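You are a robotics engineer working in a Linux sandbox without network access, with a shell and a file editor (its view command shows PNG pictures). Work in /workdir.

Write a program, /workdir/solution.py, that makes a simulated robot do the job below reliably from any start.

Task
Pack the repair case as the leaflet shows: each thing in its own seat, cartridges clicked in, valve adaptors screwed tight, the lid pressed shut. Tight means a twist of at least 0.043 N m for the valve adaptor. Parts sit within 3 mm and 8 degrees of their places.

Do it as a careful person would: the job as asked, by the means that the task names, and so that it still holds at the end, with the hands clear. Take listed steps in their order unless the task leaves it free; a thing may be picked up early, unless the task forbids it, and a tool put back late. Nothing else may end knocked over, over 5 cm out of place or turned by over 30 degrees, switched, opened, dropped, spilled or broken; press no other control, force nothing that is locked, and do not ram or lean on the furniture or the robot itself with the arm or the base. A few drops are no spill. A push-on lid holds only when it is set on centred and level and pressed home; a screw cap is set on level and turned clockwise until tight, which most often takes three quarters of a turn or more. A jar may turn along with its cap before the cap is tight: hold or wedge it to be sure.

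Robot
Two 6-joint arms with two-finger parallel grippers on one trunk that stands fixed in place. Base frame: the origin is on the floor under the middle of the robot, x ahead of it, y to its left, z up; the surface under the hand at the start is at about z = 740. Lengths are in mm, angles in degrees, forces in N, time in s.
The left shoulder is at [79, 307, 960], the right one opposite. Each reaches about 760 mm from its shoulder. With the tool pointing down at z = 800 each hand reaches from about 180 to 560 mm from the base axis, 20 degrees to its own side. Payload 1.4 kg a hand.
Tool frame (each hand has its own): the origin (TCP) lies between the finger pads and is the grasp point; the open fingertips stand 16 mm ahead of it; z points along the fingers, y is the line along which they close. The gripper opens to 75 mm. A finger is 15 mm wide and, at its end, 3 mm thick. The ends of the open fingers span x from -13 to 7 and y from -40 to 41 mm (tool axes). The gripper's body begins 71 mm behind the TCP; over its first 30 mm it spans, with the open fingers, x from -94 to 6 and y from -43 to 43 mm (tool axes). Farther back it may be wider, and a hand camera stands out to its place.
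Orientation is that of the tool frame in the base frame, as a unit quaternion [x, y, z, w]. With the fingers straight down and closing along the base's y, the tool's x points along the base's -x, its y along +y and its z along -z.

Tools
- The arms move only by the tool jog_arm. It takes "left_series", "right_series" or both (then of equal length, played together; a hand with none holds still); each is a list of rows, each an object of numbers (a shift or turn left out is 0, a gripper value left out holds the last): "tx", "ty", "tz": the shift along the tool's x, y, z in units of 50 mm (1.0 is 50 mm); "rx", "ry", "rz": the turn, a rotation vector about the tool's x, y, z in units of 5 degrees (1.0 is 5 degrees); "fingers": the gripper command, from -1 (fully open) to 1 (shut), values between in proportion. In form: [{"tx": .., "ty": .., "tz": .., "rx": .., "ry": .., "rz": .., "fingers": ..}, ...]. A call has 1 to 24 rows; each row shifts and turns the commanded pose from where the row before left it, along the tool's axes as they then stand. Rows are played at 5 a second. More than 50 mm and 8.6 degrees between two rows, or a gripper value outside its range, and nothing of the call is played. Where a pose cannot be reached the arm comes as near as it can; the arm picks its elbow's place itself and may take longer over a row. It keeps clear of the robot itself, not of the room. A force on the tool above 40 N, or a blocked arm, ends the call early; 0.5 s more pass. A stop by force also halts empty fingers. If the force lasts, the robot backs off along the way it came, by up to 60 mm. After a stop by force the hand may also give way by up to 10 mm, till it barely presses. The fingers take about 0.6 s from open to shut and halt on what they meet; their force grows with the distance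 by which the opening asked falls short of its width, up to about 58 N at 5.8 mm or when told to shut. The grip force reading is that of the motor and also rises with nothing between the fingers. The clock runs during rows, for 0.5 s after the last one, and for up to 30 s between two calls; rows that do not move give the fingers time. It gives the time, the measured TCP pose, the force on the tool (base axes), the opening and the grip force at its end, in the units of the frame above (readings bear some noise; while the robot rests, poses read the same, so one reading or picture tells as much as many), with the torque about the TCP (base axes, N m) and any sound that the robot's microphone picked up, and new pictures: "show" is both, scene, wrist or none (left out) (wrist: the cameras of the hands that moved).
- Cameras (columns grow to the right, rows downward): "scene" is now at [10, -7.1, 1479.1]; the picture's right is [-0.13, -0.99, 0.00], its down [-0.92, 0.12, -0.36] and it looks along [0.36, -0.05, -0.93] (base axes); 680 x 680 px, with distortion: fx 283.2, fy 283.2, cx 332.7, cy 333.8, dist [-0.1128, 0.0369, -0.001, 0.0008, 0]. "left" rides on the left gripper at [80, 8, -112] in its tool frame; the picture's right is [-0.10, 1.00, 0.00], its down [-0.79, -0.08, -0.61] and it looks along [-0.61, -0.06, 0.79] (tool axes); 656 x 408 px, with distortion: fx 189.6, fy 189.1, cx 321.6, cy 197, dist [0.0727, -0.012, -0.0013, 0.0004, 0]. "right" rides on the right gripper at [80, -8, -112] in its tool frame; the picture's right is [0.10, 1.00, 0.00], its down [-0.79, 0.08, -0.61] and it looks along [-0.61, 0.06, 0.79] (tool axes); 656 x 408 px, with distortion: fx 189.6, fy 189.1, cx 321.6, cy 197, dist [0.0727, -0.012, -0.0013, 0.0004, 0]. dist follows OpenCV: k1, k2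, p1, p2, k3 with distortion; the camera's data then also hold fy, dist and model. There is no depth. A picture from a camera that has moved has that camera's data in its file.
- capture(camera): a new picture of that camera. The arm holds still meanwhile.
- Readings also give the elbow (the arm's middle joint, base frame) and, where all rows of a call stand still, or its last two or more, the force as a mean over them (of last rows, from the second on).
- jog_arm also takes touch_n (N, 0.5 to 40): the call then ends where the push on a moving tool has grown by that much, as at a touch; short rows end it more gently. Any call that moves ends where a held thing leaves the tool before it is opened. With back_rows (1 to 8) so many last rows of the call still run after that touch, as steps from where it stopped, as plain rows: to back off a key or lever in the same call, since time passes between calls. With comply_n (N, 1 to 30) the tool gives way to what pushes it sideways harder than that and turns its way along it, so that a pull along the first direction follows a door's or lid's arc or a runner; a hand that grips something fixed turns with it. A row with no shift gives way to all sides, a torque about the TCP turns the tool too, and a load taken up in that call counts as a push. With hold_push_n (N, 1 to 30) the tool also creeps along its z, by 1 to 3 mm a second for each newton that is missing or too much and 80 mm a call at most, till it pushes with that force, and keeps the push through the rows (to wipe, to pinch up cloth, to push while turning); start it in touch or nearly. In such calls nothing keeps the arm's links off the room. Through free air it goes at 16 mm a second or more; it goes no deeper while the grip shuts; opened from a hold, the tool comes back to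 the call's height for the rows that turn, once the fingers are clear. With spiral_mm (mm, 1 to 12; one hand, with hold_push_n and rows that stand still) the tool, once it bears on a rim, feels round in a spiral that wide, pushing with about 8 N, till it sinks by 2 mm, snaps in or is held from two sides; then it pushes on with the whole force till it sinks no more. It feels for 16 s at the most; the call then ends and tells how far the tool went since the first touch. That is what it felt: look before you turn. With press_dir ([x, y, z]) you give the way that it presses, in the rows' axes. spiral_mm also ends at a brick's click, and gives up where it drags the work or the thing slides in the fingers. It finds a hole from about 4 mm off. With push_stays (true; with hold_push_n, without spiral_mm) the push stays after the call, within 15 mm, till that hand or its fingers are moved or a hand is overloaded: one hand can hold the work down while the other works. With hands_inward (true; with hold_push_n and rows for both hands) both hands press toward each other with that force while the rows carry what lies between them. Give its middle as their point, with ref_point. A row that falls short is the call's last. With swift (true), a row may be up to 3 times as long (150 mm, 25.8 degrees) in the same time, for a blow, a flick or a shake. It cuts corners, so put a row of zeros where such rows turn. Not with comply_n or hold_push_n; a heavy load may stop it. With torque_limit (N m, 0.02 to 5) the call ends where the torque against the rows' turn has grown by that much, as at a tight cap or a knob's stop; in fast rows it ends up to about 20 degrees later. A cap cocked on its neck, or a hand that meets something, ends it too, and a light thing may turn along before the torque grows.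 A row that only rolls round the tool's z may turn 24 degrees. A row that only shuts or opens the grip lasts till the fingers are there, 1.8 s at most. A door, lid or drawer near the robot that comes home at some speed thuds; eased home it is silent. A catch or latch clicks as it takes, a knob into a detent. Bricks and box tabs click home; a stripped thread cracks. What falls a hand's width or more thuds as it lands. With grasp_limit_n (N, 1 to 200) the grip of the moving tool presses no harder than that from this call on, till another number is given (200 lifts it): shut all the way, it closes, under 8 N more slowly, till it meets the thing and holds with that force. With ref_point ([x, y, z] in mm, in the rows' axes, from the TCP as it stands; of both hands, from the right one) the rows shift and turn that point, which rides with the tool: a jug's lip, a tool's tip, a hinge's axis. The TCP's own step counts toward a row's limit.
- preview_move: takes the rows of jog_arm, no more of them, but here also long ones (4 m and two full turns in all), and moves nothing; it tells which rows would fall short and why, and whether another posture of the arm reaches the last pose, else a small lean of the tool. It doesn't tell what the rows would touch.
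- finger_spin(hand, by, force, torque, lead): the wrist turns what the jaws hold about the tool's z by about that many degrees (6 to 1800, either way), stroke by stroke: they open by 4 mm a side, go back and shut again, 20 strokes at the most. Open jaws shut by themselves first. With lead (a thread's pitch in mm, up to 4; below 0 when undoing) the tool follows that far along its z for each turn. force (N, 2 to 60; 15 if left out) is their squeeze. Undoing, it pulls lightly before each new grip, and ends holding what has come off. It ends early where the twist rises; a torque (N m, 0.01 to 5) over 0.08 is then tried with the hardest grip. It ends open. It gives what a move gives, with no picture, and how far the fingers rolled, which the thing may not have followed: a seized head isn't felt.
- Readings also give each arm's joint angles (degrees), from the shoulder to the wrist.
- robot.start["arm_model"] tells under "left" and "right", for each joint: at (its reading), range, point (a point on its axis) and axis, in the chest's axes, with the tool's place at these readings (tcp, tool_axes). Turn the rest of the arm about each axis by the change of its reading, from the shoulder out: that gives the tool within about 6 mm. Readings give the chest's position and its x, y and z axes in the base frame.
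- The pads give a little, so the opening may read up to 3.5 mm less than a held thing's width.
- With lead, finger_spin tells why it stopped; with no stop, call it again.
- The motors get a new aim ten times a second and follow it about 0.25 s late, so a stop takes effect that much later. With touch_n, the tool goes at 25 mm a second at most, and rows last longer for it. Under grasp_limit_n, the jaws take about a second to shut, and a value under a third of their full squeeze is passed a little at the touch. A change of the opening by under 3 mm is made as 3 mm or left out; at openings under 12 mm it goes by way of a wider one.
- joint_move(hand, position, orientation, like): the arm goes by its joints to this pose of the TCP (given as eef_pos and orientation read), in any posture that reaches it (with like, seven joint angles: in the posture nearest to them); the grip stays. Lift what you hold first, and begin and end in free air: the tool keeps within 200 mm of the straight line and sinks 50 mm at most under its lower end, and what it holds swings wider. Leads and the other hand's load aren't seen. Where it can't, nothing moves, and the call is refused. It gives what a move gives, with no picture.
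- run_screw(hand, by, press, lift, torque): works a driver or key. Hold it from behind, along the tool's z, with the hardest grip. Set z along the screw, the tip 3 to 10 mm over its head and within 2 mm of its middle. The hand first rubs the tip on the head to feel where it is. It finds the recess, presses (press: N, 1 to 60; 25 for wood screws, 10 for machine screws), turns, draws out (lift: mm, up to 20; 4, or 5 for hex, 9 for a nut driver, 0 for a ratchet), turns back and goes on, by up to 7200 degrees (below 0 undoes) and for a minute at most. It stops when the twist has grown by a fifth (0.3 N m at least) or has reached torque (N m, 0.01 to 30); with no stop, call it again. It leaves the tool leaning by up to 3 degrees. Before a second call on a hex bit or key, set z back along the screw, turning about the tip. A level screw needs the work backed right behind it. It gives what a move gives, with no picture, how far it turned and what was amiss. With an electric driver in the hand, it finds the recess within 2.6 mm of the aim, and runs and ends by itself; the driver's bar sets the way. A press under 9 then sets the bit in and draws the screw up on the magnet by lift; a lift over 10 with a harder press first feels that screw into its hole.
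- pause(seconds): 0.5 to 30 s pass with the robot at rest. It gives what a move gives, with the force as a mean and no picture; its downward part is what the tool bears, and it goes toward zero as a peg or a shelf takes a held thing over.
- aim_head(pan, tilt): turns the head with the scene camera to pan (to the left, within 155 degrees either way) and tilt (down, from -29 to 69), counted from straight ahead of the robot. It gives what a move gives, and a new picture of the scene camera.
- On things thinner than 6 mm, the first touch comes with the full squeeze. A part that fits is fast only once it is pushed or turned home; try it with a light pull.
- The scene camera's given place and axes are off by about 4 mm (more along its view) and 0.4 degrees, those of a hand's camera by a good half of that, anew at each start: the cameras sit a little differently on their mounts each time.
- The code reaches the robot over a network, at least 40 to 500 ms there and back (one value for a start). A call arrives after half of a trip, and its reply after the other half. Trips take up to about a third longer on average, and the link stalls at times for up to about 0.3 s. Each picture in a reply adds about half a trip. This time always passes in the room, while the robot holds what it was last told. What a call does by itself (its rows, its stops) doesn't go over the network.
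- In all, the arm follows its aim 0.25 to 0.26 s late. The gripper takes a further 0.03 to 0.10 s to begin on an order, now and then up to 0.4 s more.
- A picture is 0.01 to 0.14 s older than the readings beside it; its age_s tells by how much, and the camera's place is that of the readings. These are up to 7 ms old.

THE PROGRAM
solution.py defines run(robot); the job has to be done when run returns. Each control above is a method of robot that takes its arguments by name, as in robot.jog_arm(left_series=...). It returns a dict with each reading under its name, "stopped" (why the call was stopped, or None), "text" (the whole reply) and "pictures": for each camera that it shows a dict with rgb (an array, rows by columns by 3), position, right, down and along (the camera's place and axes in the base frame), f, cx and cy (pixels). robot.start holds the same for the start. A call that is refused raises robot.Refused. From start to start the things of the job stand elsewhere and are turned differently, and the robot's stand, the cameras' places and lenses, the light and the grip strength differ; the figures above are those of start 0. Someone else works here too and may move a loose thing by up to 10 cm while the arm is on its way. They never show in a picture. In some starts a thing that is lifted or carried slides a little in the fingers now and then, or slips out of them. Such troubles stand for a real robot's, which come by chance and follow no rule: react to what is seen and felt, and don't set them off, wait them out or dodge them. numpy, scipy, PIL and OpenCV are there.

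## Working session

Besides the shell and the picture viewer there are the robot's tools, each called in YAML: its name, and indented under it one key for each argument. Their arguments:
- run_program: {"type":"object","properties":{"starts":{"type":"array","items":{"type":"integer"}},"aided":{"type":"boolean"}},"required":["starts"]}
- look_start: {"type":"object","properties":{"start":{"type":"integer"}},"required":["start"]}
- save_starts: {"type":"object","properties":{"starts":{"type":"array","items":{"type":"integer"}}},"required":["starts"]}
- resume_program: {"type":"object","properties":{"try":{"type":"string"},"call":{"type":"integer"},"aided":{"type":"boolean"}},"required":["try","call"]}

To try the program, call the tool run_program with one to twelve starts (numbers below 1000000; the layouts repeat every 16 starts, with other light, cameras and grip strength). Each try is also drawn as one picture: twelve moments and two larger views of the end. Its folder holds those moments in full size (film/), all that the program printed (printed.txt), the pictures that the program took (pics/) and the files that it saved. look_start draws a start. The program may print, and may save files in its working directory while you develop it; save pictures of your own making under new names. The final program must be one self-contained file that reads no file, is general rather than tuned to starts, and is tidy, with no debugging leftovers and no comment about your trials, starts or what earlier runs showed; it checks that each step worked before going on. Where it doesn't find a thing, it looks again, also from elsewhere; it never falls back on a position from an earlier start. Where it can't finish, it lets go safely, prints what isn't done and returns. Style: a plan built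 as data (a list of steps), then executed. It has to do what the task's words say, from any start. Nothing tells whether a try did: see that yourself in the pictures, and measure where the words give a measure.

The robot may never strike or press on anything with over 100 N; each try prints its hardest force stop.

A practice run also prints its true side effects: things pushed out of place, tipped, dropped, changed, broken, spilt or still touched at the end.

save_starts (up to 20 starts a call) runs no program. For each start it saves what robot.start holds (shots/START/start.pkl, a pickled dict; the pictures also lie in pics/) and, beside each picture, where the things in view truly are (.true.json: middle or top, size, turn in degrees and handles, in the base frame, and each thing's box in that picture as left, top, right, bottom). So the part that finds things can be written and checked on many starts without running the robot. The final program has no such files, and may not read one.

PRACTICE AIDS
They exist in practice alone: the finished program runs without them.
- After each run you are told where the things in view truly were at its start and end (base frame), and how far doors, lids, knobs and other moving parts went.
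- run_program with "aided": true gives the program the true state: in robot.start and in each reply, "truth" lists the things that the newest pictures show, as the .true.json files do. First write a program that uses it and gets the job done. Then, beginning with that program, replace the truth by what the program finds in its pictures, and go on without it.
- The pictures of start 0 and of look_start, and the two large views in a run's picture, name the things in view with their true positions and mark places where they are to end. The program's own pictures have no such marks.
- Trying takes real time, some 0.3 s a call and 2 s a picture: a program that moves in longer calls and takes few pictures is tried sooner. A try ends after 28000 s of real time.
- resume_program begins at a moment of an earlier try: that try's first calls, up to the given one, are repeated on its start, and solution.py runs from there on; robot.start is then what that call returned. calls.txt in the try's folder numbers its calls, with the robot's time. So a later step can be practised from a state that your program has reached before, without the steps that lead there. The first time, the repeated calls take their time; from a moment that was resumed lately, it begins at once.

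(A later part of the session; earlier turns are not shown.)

```bash
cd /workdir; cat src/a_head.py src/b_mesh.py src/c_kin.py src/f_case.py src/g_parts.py
```

```text
"""Pack the touring repair case as its leaflet shows.

The head camera finds the things on the bench. A hand camera then measures each thing, and the
case, by matching a drawing of it to the picture. The joints are steered one by one against their
friction. Lengths are in mm, angles in degrees, and a pose is a 4 x 4 matrix.
"""
import itertools
import math
from dataclasses import dataclass, field

import cv2
import numpy as np
from scipy.optimize import least_squares
from scipy.spatial.transform import Rotation

BENCH_Z = 740.0


class Trouble(Exception):
    """A step did not go as it should."""


# ---------------------------------------------------------------- poses

def pose(place=(0, 0, 0), turn=None):
    result = np.zeros(np.shape(place)[:-1] + (4, 4)) + np.eye(4)
    result[..., :3, 3] = place
    if turn is not None:
        result[..., :3, :3] = turn
    return result


def shift(x=0.0, y=0.0, z=0.0):
    return pose(np.stack(np.broadcast_arrays(x, y, z), -1))


def turn_in_plane(angle, i, j):
    result = np.zeros(np.shape(angle) + (4, 4)) + np.eye(4)
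    c, s = np.cos(np.radians(angle)), np.sin(np.radians(angle))
    result[..., i, i], result[..., i, j], result[..., j, i], result[..., j, j] = c, -s, s, c
    return result


def turn_x(angle):
    return turn_in_plane(angle, 1, 2)


def turn_y(angle):
    return turn_in_plane(angle, 2, 0)


def turn_z(angle):
    return turn_in_plane(angle, 0, 1)


def inverse(frame):
    return np.linalg.inv(frame)


def carry(frame, points):
    """Points in the frame's parent; a stack of frames takes a list of points."""
    turned = np.asarray(points, float) @ np.swapaxes(frame[..., :3, :3], -1, -2)
    return turned + (frame[:3, 3] if frame.ndim == 2 else frame[..., None, :3, 3])


def from_six(six):
    """The pose of a shift and a rotation vector."""
    return pose(six[:3], cv2.Rodrigues(np.radians(np.asarray(six[3:6], float)))[0])


def to_six(frame):
    turn = Rotation.from_matrix(frame[..., :3, :3]).as_rotvec()
    return np.concatenate([frame[..., :3, 3], np.degrees(turn)], -1)


def between(first, second, share):
    """The pose at a share of the straight way from one pose to another."""
    return first @ from_six(to_six(inverse(first) @ second) * share)


def angle_of(y, x):
    return np.degrees(np.arctan2(y, x))


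def yaw_of(frame, axis=0):
    return angle_of(frame[..., 1, axis], frame[..., 0, axis])


def lean_of(frame):
    """How far the z axis stands from upright."""
    return np.degrees(np.arccos(np.clip(frame[..., 2, 2], -1, 1)))


def wrapped(angle, period=360.0):
    return (angle + period / 2) % period - period / 2


def norm(vectors):
    return np.linalg.norm(vectors, axis=-1)


# ---------------------------------------------------------------- shapes

class Mesh:
    """Small four-cornered faces, each with its outward normal and its colour."""

    def __init__(self, quads, normals, colours):
        self.quads = np.asarray(quads, float).reshape(-1, 4, 3)
        self.normals = np.asarray(normals, float).reshape(-1, 3)
        self.colours = np.broadcast_to(np.asarray(colours, float), self.normals.shape)

    def moved(self, frame):
        return Mesh(carry(frame, self.quads), self.normals @ frame[:3, :3].T, self.colours)

    def only(self, kept):
        return Mesh(self.quads[kept], self.normals[kept], self.colours[kept])

    def polished(self, gain):
        """The same with its bare metal brighter or darker."""
        metal = (np.ptp(self.colours, axis=1) < 6) & (self.colours.min(1) > 90)
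        return Mesh(self.quads, self.normals, self.colours * np.where(metal, gain, 1)[:, None])

    def corners(self):
        return self.quads.reshape(-1, 3)


def joined(meshes):
    return Mesh(*(np.concatenate([getattr(mesh, name) for mesh in meshes])
                  for name in ("quads", "normals", "colours")))


def sheet(corners, behind, colour, step):
    """A four-cornered face that looks away from a point behind it, cut into small ones."""
    a, b, c, d = np.asarray(corners, float)
    u = np.linspace(0, 1, 2 + int(max(norm(b - a), norm(c - d)) / step))[:, None, None]
    v = np.linspace(0, 1, 2 + int(max(norm(d - a), norm(c - b)) / step))[None, :, None]
    net = (a + (b - a) * u) * (1 - v) + (d + (c - d) * u) * v
    quads = np.stack([net[:-1, :-1], net[1:, :-1], net[1:, 1:], net[:-1, 1:]], 2).reshape(-1, 4, 3)
    normal = np.cross(c - a, d - b)
    normal *= np.sign(normal @ (a - behind)) / norm(normal)
    return Mesh(quads, np.tile(normal, (len(quads), 1)), colour)


def loft(sections, colour, step=6.0):
    """A body through rectangles, each given as (z, least x, most x, least y, most y)."""
    rings = np.array([[(x0, y0, z), (x1, y0, z), (x1, y1, z), (x0, y1, z)] for z, x0, x1, y0, y1 in sections], float)
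    faces = [sheet(rings[0], rings[1].mean(0), colour, step), sheet(rings[-1], rings[-2].mean(0), colour, step)]
    for (low, high), i in itertools.product(zip(rings, rings[1:]), range(4)):
        faces.append(sheet([low[i - 1], low[i], high[i], high[i - 1]], (low + high).mean(0) / 2, colour, step))
    return joined(faces)


def box(xs, ys, zs, colour, step=6.0):
    return loft([(z, *xs, *ys) for z in zs], colour, step)


def lathe(outline, sides=20, step=5.0):
    """A body turned about z. The outline runs outward, up and inward as (radius, height, colour)."""
    angles = np.linspace(0, 2 * np.pi, sides + 1)
    spokes = np.stack([np.cos(angles), np.sin(angles), 0 * angles], 1)
    middles = (spokes[1:] + spokes[:-1]) / 2
    rings = []
    for (r0, z0, _), (r1, z1, colour) in zip(outline, outline[1:]):
        length = math.hypot(r1 - r0, z1 - z0)
        normals = (middles * (z1 - z0) + [0, 0, r0 - r1]) / length
        cuts = np.linspace((r0, z0), (r1, z1), 1 + math.ceil(length / step))
        for (ra, za), (rb, zb) in zip(cuts, cuts[1:]):
            a, b = spokes * ra + [0, 0, za], spokes * rb + [0, 0, zb]
            rings.append(Mesh(np.stack([a[:-1], a[1:], b[1:], b[:-1]], 1), normals, colour))
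    return joined(rings)


def tube(inner, outer, zs, colour):
    low, high = zs
    outline = [(outer, low), (outer, high), (inner, high)] + [(inner, low)] * (inner > 0)
    return lathe([(r, z, colour) for r, z in outline], sides=max(14, int(outer * 1.6)))


def fence(half_x, half_y, thick, zs, colour):
    """Four walls round a rectangle."""
    x, y = half_x + thick, half_y + thick
    return joined([box((-x, x), (half_y, y), zs, colour), box((-x, x), (-y, -half_y), zs, colour),
                   box((half_x, x), (-half_y, half_y), zs, colour), box((-x, -half_x), (-half_y, half_y), zs, colour)])


# ---------------------------------------------------------------- the arms' build

SIGNS = {"left": -1, "right": 1}
JOINT_RANGE = np.array([[-148, -88, 16, -88, 2, -118], [173, 118, 175, 88, 178, 118]], float)
UPPER_ARM, FOREARM, WRIST_LINK = 264.0, (-60.0, 0.0, 245.0), 74.0
TCP_FROM_WRIST = np.array([44.0, 0.0, 166.3])
DOWN = turn_y(180)


def arm_base(side):
    return np.array([60.0, -300.0 * SIGNS[side], 960.0])


def elbow_pose(side, joints):
    turned = pose(arm_base(side)) @ turn_z(SIGNS[side] * joints[..., 0])
    return turned @ shift(20) @ turn_y(joints[..., 1]) @ shift(z=UPPER_ARM)


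def tool_pose(side, joints):
    sign = SIGNS[side]
    wrist = elbow_pose(side, joints) @ turn_y(joints[..., 2]) @ pose(FOREARM) @ turn_y(joints[..., 3])
    hand = shift(z=WRIST_LINK) @ turn_x(sign * (joints[..., 4] - 90)) @ turn_z(sign * joints[..., 5])
    return wrist @ hand @ pose(TCP_FROM_WRIST)


def joints_for(side, tool):
    """The joint angles for tool poses. A pose that is too far off gets a straight elbow."""
    sign = SIGNS[side]
    x, y, z = np.moveaxis((tool @ pose(-TCP_FROM_WRIST))[..., :3, 3] - arm_base(side), -1, 0)
    heading = angle_of(y, x)
    seen = turn_z(-heading) @ tool
    pitch = angle_of(seen[..., 0, 2], seen[..., 2, 2]) % 360
    swing = -np.degrees(np.arcsin(np.clip(seen[..., 1, 2], -1, 1)))
    roll = yaw_of(turn_x(-swing) @ turn_y(-pitch) @ seen)
    out = np.hypot(x, y) - 20 - WRIST_LINK * np.sin(np.radians(pitch))
    up = z - WRIST_LINK * np.cos(np.radians(pitch))
    forearm = norm(FOREARM)
    bend = np.arccos(np.clip((out ** 2 + up ** 2 - UPPER_ARM ** 2 - forearm ** 2) / (2 * UPPER_ARM * forearm), -1, 1))
    shoulder = angle_of(out, up) - angle_of(forearm * np.sin(bend), UPPER_ARM + forearm * np.cos(bend))
    elbow = np.degrees(bend) - angle_of(FOREARM[0], FOREARM[2])
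    return np.stack([sign * heading, shoulder, elbow, pitch - shoulder - elbow, 90 + sign * swing, sign * roll], -1)


def joint_room(joints):
    """How far the nearest joint is from an end of its range."""
    return np.minimum(joints - JOINT_RANGE[0], JOINT_RANGE[1] - joints).min(-1)


def leverage(side, joints, point=(0, 0, 0)):
    """How a point of the tool shifts, and how the tool turns, for a degree of each joint: a 6 x 6 matrix."""
    here, nudged = (tool_pose(side, angles) @ pose(point) for angles in (joints, joints + 0.01 * np.eye(6)))
    return np.hstack([nudged[:, :3, 3] - here[:3, 3], to_six(nudged @ inverse(here))[:, 3:]]).T / 0.01


def read_joints(side, reply):
    """The joint readings, with their rounding undone by the places of the tool and the elbow."""
    def places(angles):
        return np.concatenate([tool_pose(side, angles)[..., :3, 3], elbow_pose(side, angles)[..., :3, 3]], -1)

    joints = np.delete(np.array(reply[side + "_joint angles"], float), 2)
    slope = (places(joints + 0.01 * np.eye(6)) - places(joints)).T / 0.01
    miss = np.concatenate([reply[side + "_eef_pos"], reply[side + "_elbow"]]) - places(joints)
    weighted = slope.T * [100, 100, 100, 9, 9, 0]
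    return joints + np.linalg.solve(weighted @ slope + 800 * np.eye(6), weighted @ miss)


# ---------------------------------------------------------------- the case

CASE_HALF = (144.0, 87.0)
FLOOR, WALL_TOP, WALL_THICK = 6.0, 14.4, 2.8
CASE_GREY, BLACK = (130, 130, 130), (42, 42, 42)
LEVER_SEATS = [(-75.9, -1.9), (-75.9, 29.1), (-75.9, 60.0)]
CLIP_XS, CLIP_YS = (24.1, 60.1), (57.3, 19.2)
PAD_SEATS = [(36.1, -49.9), (62.0, -49.9)]
CELL_SEATS = [(117.8, 63.9), (117.8, 37.0)]
STUDS = [(120.6, 7.7), (120.6, -22.9)]
TAPE_SEAT, TIN_SEAT, KEY_SEAT = (-107.8, -50.8), (-51.9, -50.9), (-1.85, -53.8)
HEAD_SEAT, GLUE_SEAT, CHALK_SEAT = (91.9, -20.9), (93.0, -59.9), (123.9, -61.9)


def case_mesh():
    def ring(place, inner, top, thick=2.6):
        return tube(inner, inner + thick, (FLOOR, top), CASE_GREY).moved(shift(*place))

    half_x, half_y = (half - WALL_THICK for half in CASE_HALF)
    wall = fence(half_x, half_y, WALL_THICK, (1.5, WALL_TOP), CASE_GREY)
    inner = (np.abs(wall.quads[..., :2]).max(1) < [half_x + 0.1, half_y + 0.1]).all(1)
    wall.quads[inner, :, 2] = np.maximum(wall.quads[inner, :, 2], FLOOR)
    clip = joined([box((-3.6, 3.6), ys, (FLOOR, top), BLACK)
                   for ys, top in (((-12.15, 12.15), 7.6), ((12.15, 14.05), 21.6), ((-14.05, -12.15), 21.6))])
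    parts = [wall, ring(TAPE_SEAT, 0, 15.6, 10.9), ring(TIN_SEAT, 19.6, 10.5), ring(KEY_SEAT, 0, 19.8, 3.7),
             ring(HEAD_SEAT, 9.7, 13.1), ring(GLUE_SEAT, 10.6, 13.0)]
    parts += [fence(52.7, 8.7, 2.55, (FLOOR, 10.1), CASE_GREY).moved(shift(*seat)) for seat in LEVER_SEATS]
    parts += [fence(6.25, 21.85, 2.55, (FLOOR, 10.5), CASE_GREY).moved(shift(*seat)) for seat in PAD_SEATS]
    parts += [clip.moved(shift(x, y)) for x in CLIP_XS for y in CLIP_YS]
    parts += [ring(seat, 6.75, 15.0) for seat in (*CELL_SEATS, CHALK_SEAT)]
    parts += [ring(seat, 0, 8.5, 5.5) for seat in STUDS]
    parts += [tube(0, 2.35, (8.5, 17.5), (165, 165, 165)).moved(shift(*seat)) for seat in STUDS]
    mesh = joined(parts)
    return mesh.only(mesh.normals[:, 2] > -0.5)


def stamp(heights, mesh, corner, scale=1, base=0.0):
    """Raise a map of heights to the top of a mesh. Rows run along y and columns along x."""
    tops = mesh.quads[..., 2].max(1) - base
    faces = np.flatnonzero(mesh.normals[:, 2] > 0.05)
    layer = np.zeros_like(heights)
    for face in faces[np.argsort(tops[faces])]:
        outline = np.rint((mesh.quads[face, :, :2] - corner) * scale * 16).astype(np.int32)
        cv2.fillConvexPoly(layer, outline, float(tops[face]), cv2.LINE_8, 4)
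    np.maximum(heights, layer, out=heights)


def case_painter(mesh):
    """A function that paints the case on the bench, with its floor darker near the ribs."""
    corner, heights = np.array([-160, -100]), np.zeros((800, 1280), np.float32)
    stamp(heights, mesh, corner, 4, FLOOR)
    shade = np.exp(-0.35 * cv2.GaussianBlur(np.minimum(heights / 4, 1), (0, 0), 12)
                   - 0.55 * cv2.GaussianBlur(np.minimum(heights / 12, 1), (0, 0), 17))
    sight_lines = {}

    def paint(picture, view, margin):
        drawing = draw(picture, mesh.moved(view), margin)
        if drawing is None:
            return None
        lens = picture.matrix.tobytes()
        if lens not in sight_lines:
            sight_lines[lens] = picture.rays(picture.grid()).reshape(picture.rgb.shape).astype(np.float32)
        eye = inverse(view).astype(np.float32)
        rays = sight_lines[lens][drawing.window] @ eye[:3, :3].T
        depth = (FLOOR - eye[2, 3]) / np.minimum(rays[..., 2], -1e-3)
        spots = eye[:2, 3] + rays[..., :2] * depth[..., None]
        inside = (np.abs(spots) < np.subtract(CASE_HALF, 0.5)).all(2)
        floor = sample(shade, (spots - corner) * 4)[..., None] * np.float32(CASE_GREY)
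        ground = np.where(inside[..., None], floor, 0.8 * BENCH_COLOUR)
        drawing.colour = (drawing.colour + (1 - drawing.cover[..., None]) * ground).astype(np.float32)
        visible = inside & ~picture.hidden[drawing.window]
        if visible.any():
            drawing.colour *= np.median(picture.rgb[drawing.window][visible] / drawing.colour[visible], 0)
        drawing.depth = np.where((drawing.depth == 0) & inside, depth, drawing.depth).astype(np.float32)
        drawing.cover = np.maximum(drawing.cover, inside).astype(np.float32)
        return drawing
    return paint


CASE_MESH = case_mesh()
CASE_SHELL = box(*((-half - 2, half + 2) for half in CASE_HALF), (0, WALL_TOP), CASE_GREY, 20)
paint_case = case_painter(CASE_MESH)


# ---------------------------------------------------------------- the things to pack

ALONG_X = turn_y(90)
ROUND = tuple(range(0, 360, 15))
LID_TOP = 35.0
LID_SHELL = box((-140.5, 140.5), (-83.5, 83.5), (0, LID_TOP), CASE_GREY, 20)


def lever_mesh(colour):
    def bar(*sections):
        return loft([(x, -7, 0, -half, half) for x, half in sections], colour).moved(ALONG_X)

    def ridge(start, end, half, top):
        return loft([(7, start, end, -half, half), (top - 1, start, end, -half, half),
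                     (top, start + 0.8, end - 0.8, 0.8 - half, half - 0.8)], colour)

    hole = lathe([(4.7, 7, None), (3.3, 7, colour), (3.3, 0, np.multiply(colour, 0.45))], 12).moved(shift(-41.9))
    return joined([bar((-51.8, 5.8), (-49.2, 7.8), (-45.2, 7.8)), bar((-38.6, 7.8), (45.5, 7.8), (51.8, 4.7)), hole,
                   *(box((-45.2, -38.6), ys, (0, 7), colour) for ys in ((3.3, 7.8), (-7.8, -3.3))),
                   ridge(-29, 29.7, 4.5, 11.7), ridge(45.2, 52, 4.8, 11.7)])


def turned(*outline):
    """A turned body that starts on its axis or at its bore."""
    return lathe([(*outline[0], None), *outline[1:]], sides=max(16, int(1.4 * max(row[0] for row in outline))))


def part_meshes():
    soot, slate, steel, white = (28, 29, 29), (50, 49, 49), (140, 140, 138), (200, 195, 190)
    brass, dull_brass, amber, rust = (190, 152, 70), (125, 100, 38), (150, 118, 32), (148, 74, 56)
    green, card = (48, 112, 58), (90, 65, 44)
    blocks = [box((x - 5.8, x + 5.8), (-4.6, 4.6), (5.5, 15), rust) for x in (-13.9, 0, 13.9)]
    return {
        "rim tape": turned((12, 0), (20.7, 0, soot), (20.7, 16, soot), (13, 16, slate), (12, 16, (165, 125, 92)), (12, 0, card)),
        "patch tin": turned((0, 0), (18.5, 0, steel), (18.5, 11, (120, 120, 120)), (19.2, 11, green), (19.2, 17, green), (0, 17, green)),
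        "spoke key": turned((4.4, 0), (14.7, 0, steel), (14.7, 12, (105, 108, 106)), (4.4, 12, (150, 150, 150)), (4.4, 0, soot)),
        "brake pad": joined([box((-20.8, 20.8), (-5.3, 5.3), (0, 5.5), steel), *blocks]),
        "glue pot": turned((0, 0), (9.7, 0, amber), (9.7, 20, amber), (6.8, 21.6, amber), (6.8, 31, white), (0, 31, white)),
        "chalk": turned((0, 0), (5.7, 0, white), (5.7, 30, white), (0, 30, white)),
        "inflator head": turned((0, 0), (8.5, 0, soot), (8.5, 14, (75, 20, 16)), (10, 14, soot), (10, 21.6, soot), (5, 21.6, slate),
                                (5, 30, (95, 74, 22)), (0, 30, brass)),
        "lamp cell": turned((0, 0), (5.7, 0, soot), (5.7, 19.5, soot), (5.7, 28.5, dull_brass), (1.9, 28.5, brass), (1.9, 30, white),
                            (0, 30, white)),
        "cartridge": turned((0, -44), (5.5, -42.5, steel), (9.3, -38.5, steel), (10.7, -33, steel), (10.7, -23, steel),
                            (10.7, 9.7, (165, 82, 28)), (10.7, 16, steel), (9, 23, steel), (4, 30, steel), (4, 44, steel),
                            (0, 44, steel)).moved(shift(z=11) @ ALONG_X),
        "valve adaptor": turned((0, 6), (3, 6, soot), (3, 0, (60, 45, 15)), (7.1, 0, dull_brass), (7.1, 11, (160, 128, 50)),
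                                (3.4, 11, (160, 128, 50)), (3.4, 20, (160, 128, 50)), (0, 20, brass)),
        "lid": joined([box((-45.4, 45.4), (-7, 7), (15.7, 22.4), BLACK),
                       *(box(xs, (-6.6, 6.6), (0, 15.7), BLACK) for xs in ((-45.4, -34.7), (34.7, 45.4)))]).moved(shift(z=LID_TOP)),
        "green lever": lever_mesh((45, 112, 62)), "yellow lever": lever_mesh((180, 140, 40)), "blue lever": lever_mesh((55, 85, 155)),
    }


@dataclass(eq=False)
class Kind:
    """A sort of thing. Its frame has the origin in the middle of its underside and x along its length.

    The fingertips end `tips` over its underside, and it sinks by `rim` into its seat. `spins` are the turns
    that leave it the same, and `holds` the places along it, each with a turn, where the fingers may take it. A long
    thing enters its seat with a `lean`, lengthwise and crosswise.
    """
    name: str
    width: float
    tips: float
    rim: float
    seats: list
    spins: tuple = ROUND
    holds: tuple = ((0, 0),)
    grip: float = 40.0
    topples: bool = False
    ribbed: bool = False
    ledge: float = 0.0
    weight: float = 0.0
    lean: tuple = (0, 0)
    clear: tuple = ()

    def __post_init__(self):
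        self.mesh = MESHES[self.name]
        self.bulk = joined([self.mesh, *self.clear])
        self.outline = np.unique(self.bulk.corners().round(1), axis=0)
        self.underside = self.outline[self.outline[:, 2] < self.outline[:, 2].min() + 0.5]
        self.centre = (self.mesh.corners().min(0) + self.mesh.corners().max(0)) / 2
        self.middle = (self.outline.min(0) + self.outline.max(0)) / 2
        self.size, self.span = np.ptp(self.outline, axis=0), np.ptp(self.mesh.corners(), axis=0).max()

    def width_for(self, grasp):
        """How wide it is between the fingers of tool poses in its own frame."""
        return np.where((np.abs(grasp[..., 0, 1]) > 0.7) & (self.spins != ROUND), self.size[0], self.width)

    def rests(self):
        """The ways it can rest on the bench."""
        return [np.eye(4)] + [shift(-self.centre[2], 0, self.size[0] / 2 + 0.2) @ ALONG_X] * self.topples


def seats_at(places, z=FLOOR, yaw=0):
    return [shift(x, y, z) @ turn_z(yaw) for x, y in places]


def both_ways(*places):
    return tuple(itertools.product(places, (0, 180)))


MESHES = part_meshes()
KINDS = {kind.name: kind for kind in (
    *(Kind(f"{colour} lever", 16, 9.5, 4.1, seats_at([seat]), (0,), both_ways(0, -10, 10, -20, 20), ribbed=True, lean=(2.5, 14))
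      for colour, seat in zip(("green", "yellow", "blue"), LEVER_SEATS)),
    Kind("cartridge", 22, 4.5, 14, seats_at([(42.1, y) for y in CLIP_YS], 7.6), (0,), ((-2.5, 0), (2.5, 180)), 60),
    Kind("spoke key", 30, 4, 13.8, seats_at([KEY_SEAT])),
    Kind("patch tin", 39, 7, 4.5, seats_at([TIN_SEAT])),
    Kind("rim tape", 42, 5, 9.6, seats_at([TAPE_SEAT]), grip=10),
    Kind("brake pad", 11, 6.5, 4.5, seats_at(PAD_SEATS, yaw=90), (0, 180), ((0, 0), (-13, 0), (13, 0), (0, 90))),
    Kind("valve adaptor", 15, 3.5, 4.5, seats_at(STUDS, 13), topples=True),
    Kind("lamp cell", 12, 12, 9, seats_at(CELL_SEATS), topples=True),
    Kind("inflator head", 21, 10.5, 7.1, seats_at([HEAD_SEAT]), topples=True),
    Kind("chalk", 12, 12, 9, seats_at([CHALK_SEAT]), grip=30, topples=True),
    Kind("glue pot", 20, 10, 7, seats_at([GLUE_SEAT]), grip=30, topples=True),
    Kind("lid", 14, LID_TOP + 0.5, WALL_TOP - FLOOR, seats_at([(0, 0)]), (0, 180), grip=60,
         ledge=LID_TOP, weight=2.2, lean=(2.2, 3.5), clear=(LID_SHELL,)),
)}
ADAPTOR, LID = KINDS["valve adaptor"], KINDS["lid"]


@dataclass(eq=False)
class Thing:
    """One of the things. Once it is packed, `seat` is its pose in the case; `turns` counts how far it has been screwed on."""
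    kind: Kind
    pose: np.ndarray
    seat: np.ndarray = None
    turns: float = 0.0

    @property
    def mesh(self):
        return self.kind.mesh.moved(self.pose)

    @property
    def bulk(self):
        return self.kind.bulk.moved(self.pose)

    @property
    def centre(self):
        return carry(self.pose, self.kind.centre)

    @property
    def lying(self):
        return lean_of(self.pose) > 45

    @property
    def round(self):
        """Whether a turn on the bench leaves it the same."""
        return self.kind.spins == ROUND and not self.lying

    def headings(self, step):
        return [0] if self.round else range(0, 180 if len(self.kind.spins) == 2 else 360, step)

    def turned(self, angle):
        return Thing(self.kind, pose(self.centre) @ turn_z(angle) @ pose(-self.centre) @ self.pose)
```

```bash
cd /workdir; cat src/m_hands.py | head -260
```

```text
# ---------------------------------------------------------------- taking and placing

FINE = (1.6, 1.0, 0.7)
LOOKOUTS = [(x, y) for x, ys in ((200, (120, 400, -400, -120)), (420, (-150, -450, 450, 150))) for y in ys]
SEARCH = [(0, 0), (0, 0), (0.9, 0), (-0.9, 0), (0, 0.9), (0, -0.9), (1.8, 0), (-1.8, 0)]
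ENTRY_MARGIN = 2.0
CASE_FRICTION = 2.4
THREAD_PITCH, TIGHT_TWIST, FEWEST_TURNS, MOST_TURNS = 0.8, 0.06, 2.5, 11


def meeting_point(sightings, height, height_spread, size):
    """The point that agrees best with some lines of sight, each from an eye to a measured point, and with a height."""
    normal = np.diag([0, 0, height_spread ** -2])
    pull = normal @ [0, 0, height]
    for (eye, point), spread in zip(sightings[::-1], (0.4, 1.0)):
        along = np.outer(point - eye, point - eye) / norm(point - eye) ** 2
        weight = (np.eye(3) - along) / spread ** 2 + along / (220 / size) ** 2
        normal, pull = normal + weight, pull + weight @ point
    return np.linalg.solve(normal, pull)


@dataclass
class Load:
    """A thing in the fingers: the tool's pose in its frame, where it lay, and where and how the hand's camera last measured it."""
    thing: Thing
    grasp: np.ndarray
    opening: float
    origin: np.ndarray
    measured_at: np.ndarray = None
    measured_grasp: np.ndarray = None
    imprint: Imprint = None

    @property
    def foot(self):
        return inverse(self.grasp)[:3, 3]

    def pose(self, tool):
        return tool @ inverse(self.grasp)

    def spot(self, corner):
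        """A corner of its underside, in the tool's frame."""
        return carry(inverse(self.grasp), corner * self.thing.kind.size / 2)


class Hands:
    """Moves of the two arms over the bench."""

    def __init__(self, robot):
        self.robot, self.bench = robot, Bench()
        self.arms = [Arm(robot, side) for side in SIGNS]

    def travel(self, arm, goal, pace=28.0):
        """Go up, across and down to a tool pose, with the other arm out of the way."""
        for other in self.arms:
            if other is not arm and not other.parked and not np.allclose(goal, parking(arm.side)):
                self.park(other)
        if not arm.in_step:
            arm.glide(shift(z=np.clip(BENCH_Z + 110 - arm.tool[2, 3], 0, 45)) @ arm.tool)
            arm.regain_step()
        arm.parked = False
        arm.recall_frame(goal[:3, 3])
        spots, load = [BODY_SPOTS, finger_spots(arm.opening)[::4]], arm.load
        if load:
            spots.append(carry(inverse(load.grasp), spots_on(load.thing.kind.bulk, 8)))
        joints = route(arm, goal, np.vstack(spots), self.bench.terrain(load and load.thing))
        if joints is None:
            raise Trouble("there is no free way for the arm")
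        self.check(arm, arm.follow(paced(arm.side, joints, pace)))

    def check(self, arm, played=True):
        if arm.load and arm.opening < 0.6 * arm.load.opening:
            raise Trouble(f"the {arm.load.thing.kind.name} has left the fingers")
        if not played:
            raise Trouble("the arm was stopped")

    def park(self, arm):
        if not arm.parked:
            self.travel(arm, parking(arm.side), 40)
            arm.parked = True

    def head_picture(self):
        """The bench from the head, with both arms out of the way."""
        for arm in self.arms:
            self.park(arm)
        picture = Picture(self.robot.aim_head(pan=0, tilt=60)["pictures"]["scene"])
        return picture.without([part.moved(arm.tool) for arm in self.arms for part in (PALM, fingers_mesh(arm.opening))], 7)

    def seek(self, kinds):
        """Look for things with the hands' cameras, first along the near edge where the head does not see."""
        bench, finds = self.bench, []
        for place in LOOKOUTS:
            arm, wanted = self.arms[int(place[1] < 0)], [kind for kind in bench.missing() if kind in kinds]
            for tool in viewpoints(arm, np.array([*place, BENCH_Z]), bench.terrain(), 1) if wanted else []:
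                arm.open_to(0)
                self.travel(arm, tool, 40)
                finds += bench.search(arm.look(), bench.loose()).things(wanted, place, 220)
                mark("seek", side=arm.side, camera=arm.tool @ arm.mount, tool=arm.tool, finds=[(find.thing.kind.name, round(find.likeness, 2), find.thing.centre.round().tolist()) for find in finds])
                bench.adopt([find for find in finds if find.likeness > 0.88])
        bench.adopt(finds)

    def calibrate(self):
        """Look at the empty case from many postures, to learn how the arms and their cameras truly stand."""
        def view_of_case(arm):
            picture = arm.look()
            start = slide(picture, paint_case, picture.view_of(bench.case), 3, 45)
            return match(picture, paint_case, start, [30, 30, 30, 5, 5, 5], (4, 3, 2, *FINE))

        bench, sightings, mounts, first = self.bench, [], {arm: arm.mount for arm in self.arms}, self.bench.case
        for arm in self.arms:
            for number, tool in enumerate(viewpoints(arm, bench.case[:3, 3], bench.terrain(), 6)):
                self.travel(arm, tool, 40)
                if number == 0:
                    mounts[arm] = arm.mount = find_mount(arm)
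                    posture, sways = arm.joints, []
                    for way in (1, -1, 1):
                        arm.follow(posture - np.outer([1, 2, 2, 2, 1, 0], way * (USUAL_PLAY > 0)))
                        view = view_of_case(arm).view
                        sways.append((arm.readings + arm.offsets, way, view))
                    arm.play = fit_play(arm, sways)
                    arm.slack = -arm.play / 2
                    mark("play", play=arm.play * 10, sways=sways)
                found = view_of_case(arm)
                if found.score > 0.5:
                    sightings.append((arm, arm.joints - arm.offsets, found.view))
                    bench.case = fit_arms(self.arms, sightings, mounts, first)

    def sight_case(self, arm):
        """Measure the case in a hand's picture; it also shows how high and level the hand truly is."""
        bench, picture = self.bench, arm.look()
        if arm.load:
            arm.load.thing.pose = arm.load.pose(arm.tool)
        clear = picture.without(bench.meshes(), 3)
        focus = shift(*np.clip(carry(inverse(bench.case), arm.tool[:3, 3])[:2], np.negative(CASE_HALF), CASE_HALF))
        view = picture.view_of(bench.case)
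        found = match(clear, paint_case, view, [8, 8, 6, 1.5, 1.5, 3], (3.0, *FINE))
        for reach in (30, 80):
            if found.score < 0.6:
                wide = match(clear, paint_case, slide(clear, paint_case, view, 4, reach), [30, 30, 10, 3, 3, 10], (6, 4, 3, 2, *FINE))
                found = wide if wide.score > found.score + 0.03 else found
        mark("case", score=found.score, change=to_six(inverse(focus) @ inverse(view) @ found.view @ focus))
        if found.score < 0.45:
            raise Trouble("the case is not where it was")
        seen = picture.camera @ found.view
        level = shift(*(seen @ focus)[:2, 3], BENCH_Z) @ turn_z(yaw_of(seen)) @ inverse(focus)
        arm.correct(level @ inverse(seen))
        picture.camera = arm.tool @ arm.mount
        bench.move_case(level)
        return picture

    def backdrop(self, picture):
        """What the picture would show of the empty case."""
        image = picture.rgb.copy()
        drawing = paint_case(picture, picture.view_of(self.bench.case), 2)
        if drawing is not None:
            inside = drawing.cover > 0.5
            image[drawing.window][inside] = cv2.GaussianBlur(drawing.colour, (0, 0), 0.4)[inside]
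            image[drawing.window][~inside] = BENCH_COLOUR
        return image

    def sight_load(self, arm, slipped=False):
        """Measure, over the bare bench, how the held thing sits in the fingers."""
        load, whole = arm.load, arm.look()
        kind, picture = load.thing.kind, whole.without(self.bench.meshes(load.thing), 0)
        guess, across = load.pose(arm.tool), turn_z(yaw_of(arm.tool, 1) - 90)[:3, :3]
        tipping, turning = 0.3 if any(kind.lean) and not slipped else 2.5, 0.01 if kind.spins == ROUND else 0.5
        found, score = measured(picture, kind.mesh, guess, [2, 0.7, 3 if slipped else 0.6, 0.7, tipping, turning], FINE, across)
        if slipped or score < 0.55:
            wide = measured(picture, kind.mesh, guess, [5, 1, 5, 2, 20, turning], (3, 2.2, *FINE), across, 12)
            found, score = wide if wide[1] > score + 0.06 else (found, score)
        mark("load", side=arm.side, kind=kind.name, guess=guess, found=found, score=score, camera=picture.camera, tool=arm.tool)
        if score < 0.3 and not slipped:
            found = guess
        elif score < 0.3:
            raise Trouble(f"the {kind.name} does not show in the fingers")
        load.thing.pose, load.grasp, load.measured_at = found, inverse(found) @ arm.tool, arm.tool
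        load.measured_grasp, load.imprint = load.grasp, Imprint(whole, load.thing.mesh)

    def sight_thing(self, arm, thing, widely):
        """The line of sight to a thing on the bench, whose pose is brought up to date. Widely, it may lie any way nearby."""
        def fit(guess):
            spread = [15, 15, 8, 0.05, 0.05, 0.01 if guess.round else 12]
            return measured(picture, kind.mesh, guess.pose, spread, (2.5, *FINE), reach=40 if widely and guess is thing else 8)

        kind, picture, guesses = thing.kind, arm.look().without(self.bench.meshes(thing), 0), [thing]
        if widely:
            guesses += [find.thing for find in self.bench.search(picture).things([kind], thing.centre, 90)]
            guesses += [guess.turned(180) for guess in guesses if not guess.round and len(kind.spins) != 2]
        fits = list(map(fit, guesses))
        found, score = max(fits, key=lambda each: each[1] - norm((carry(each[0], kind.centre) - thing.centre)[:2]) / 400)
        mark("thing", side=arm.side, kind=kind.name, guess=thing.pose, found=found, score=score, camera=picture.camera, tool=arm.tool, scores=[round(f[1], 2) for f in fits])
        if score < 0.45:
            raise Trouble(f"the {kind.name} is not where it was")
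        sighting = picture.camera[:3, 3], carry(found, kind.centre)
        height = BENCH_Z + carry(kind.rests()[int(lean_of(found) > 45)], kind.centre)[2]
        centre = meeting_point([sighting], height, 2.5, kind.span)
        thing.pose = shift(*(centre - sighting[1])[:2], height - sighting[1][2]) @ found
        return sighting

    def take(self, arm, thing, tool, finely):
        """Look at a thing, feel for the bench beside it, and close the fingers on it: finely at the height that its seat
        asks for, else down at the bench. Tells whether it was where it was thought."""
        kind, grasp, before = thing.kind, inverse(thing.pose) @ tool, thing.pose
        terrain, width, low = self.bench.terrain(thing), float(kind.width_for(grasp)), grounded(tool, kind.width, kind.ledge)
        opening = next((width + more for more in (30, 22, 16) if terrain.room(carry(low, finger_spots(width + more + 8)), True) > -1),
                       width + 12)
        arm.open_to(opening)
        self.travel(arm, shift(z=HOVER) @ low)
        sightings = [self.sight_thing(arm, thing, True)]
        spin = min(turn_z(np.array(kind.spins)), key=lambda spin: norm(to_six(inverse(before) @ thing.pose @ spin)[3:]))
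        thing.pose = thing.pose @ spin
        change = to_six(inverse(before) @ thing.pose)
        if norm(change[:3]) > 25 or norm(change[3:]) > 12:
            return False
        self.check(arm, arm.glide(arm.raised(grounded(thing.pose @ grasp, opening, kind.ledge), 11), 5))
        if not arm.touch_down(PINCH, arm.tip_height - kind.ledge):
            raise Trouble("the fingers did not find the bench")
        rise = np.array([0, 0, kind.ledge - arm.tip_height])
        arm.correct(pose(rise))
        sightings = [(eye + rise, point + rise) for eye, point in sightings]
        thing.pose = pose(meeting_point(sightings, thing.centre[2], 0.4, kind.span) - thing.centre) @ thing.pose
        mark("touch", rise=rise[2], side=arm.side, elbow=arm.joints[2], lean=lean_of(arm.tool @ DOWN), finely=finely)
        sightings.append(self.sight_thing(arm, thing, False))
        centre = meeting_point(sightings, thing.centre[2], 0.4, kind.span)
        arm.correct(shift(z=thing.centre[2] - centre[2]))
        thing.pose = shift(*(centre - thing.centre)[:2]) @ thing.pose
        tool = thing.pose @ grasp if finely else grounded(thing.pose @ grasp, opening, kind.ledge)
        if finely:
            arm.trim(PINCH, carry(tool, PINCH), yaw_of(tool, 1), aside=0.7, high=1.3)
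            if kind.ribbed:
                width = 8.0
                arm.open_to(12.5)
                arm.touch_down(PINCH, 2.5)
        elif norm((carry(arm.tool, PINCH) - carry(tool, PINCH))[:2]) > 2.5:
            arm.sink(PINCH, -10)
            arm.trim(PINCH, carry(tool, PINCH), yaw_of(tool, 1), aside=1.5)
            arm.touch_down(PINCH, arm.tip_height - kind.ledge)
        arm.shut(kind.grip)
        self.hold(arm, thing, width)
        if finely:
            self.sight_load(arm)
        return True

    def hold(self, arm, thing, width):
        """Note that the fingers have drawn a thing to their middle and squared it, and lift it."""
        kind, heading, pinch = thing.kind, yaw_of(arm.tool, 1), carry(arm.tool, PINCH)
        mark("shut", opening=arm.opening, off=(inverse(thing.pose) @ arm.tool @ pose(PINCH))[:2, 3], tips=arm.tip_height)
        if not 0.4 * width < arm.opening < width + 3:
            arm.open_to(kind.width + 20)
            raise Trouble(f"the fingers missed the {kind.name}")
        if kind.spins != ROUND or lean_of(thing.pose) > 45:
            heading -= wrapped(heading - yaw_of(thing.pose, 1), 90)
        squaring = cv2.Rodrigues(np.cross(turn_z(heading)[:3, 0], arm.tool[:3, 1]))[0]
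        squared = pose(pinch, squaring) @ pose(-pinch) @ thing.pose
        aside = carry(inverse(arm.tool) @ squared, kind.centre)[1]
        arm.load, thing.seat = Load(thing, inverse(squared) @ arm.tool @ shift(y=aside), arm.opening, thing.pose), None
        above = shift(z=32) @ arm.tool
        self.check(arm, arm.sink(PINCH, -9) and arm.glide(above))

    def let_go(self, arm, more=8.0):
        thing = arm.load.thing
```

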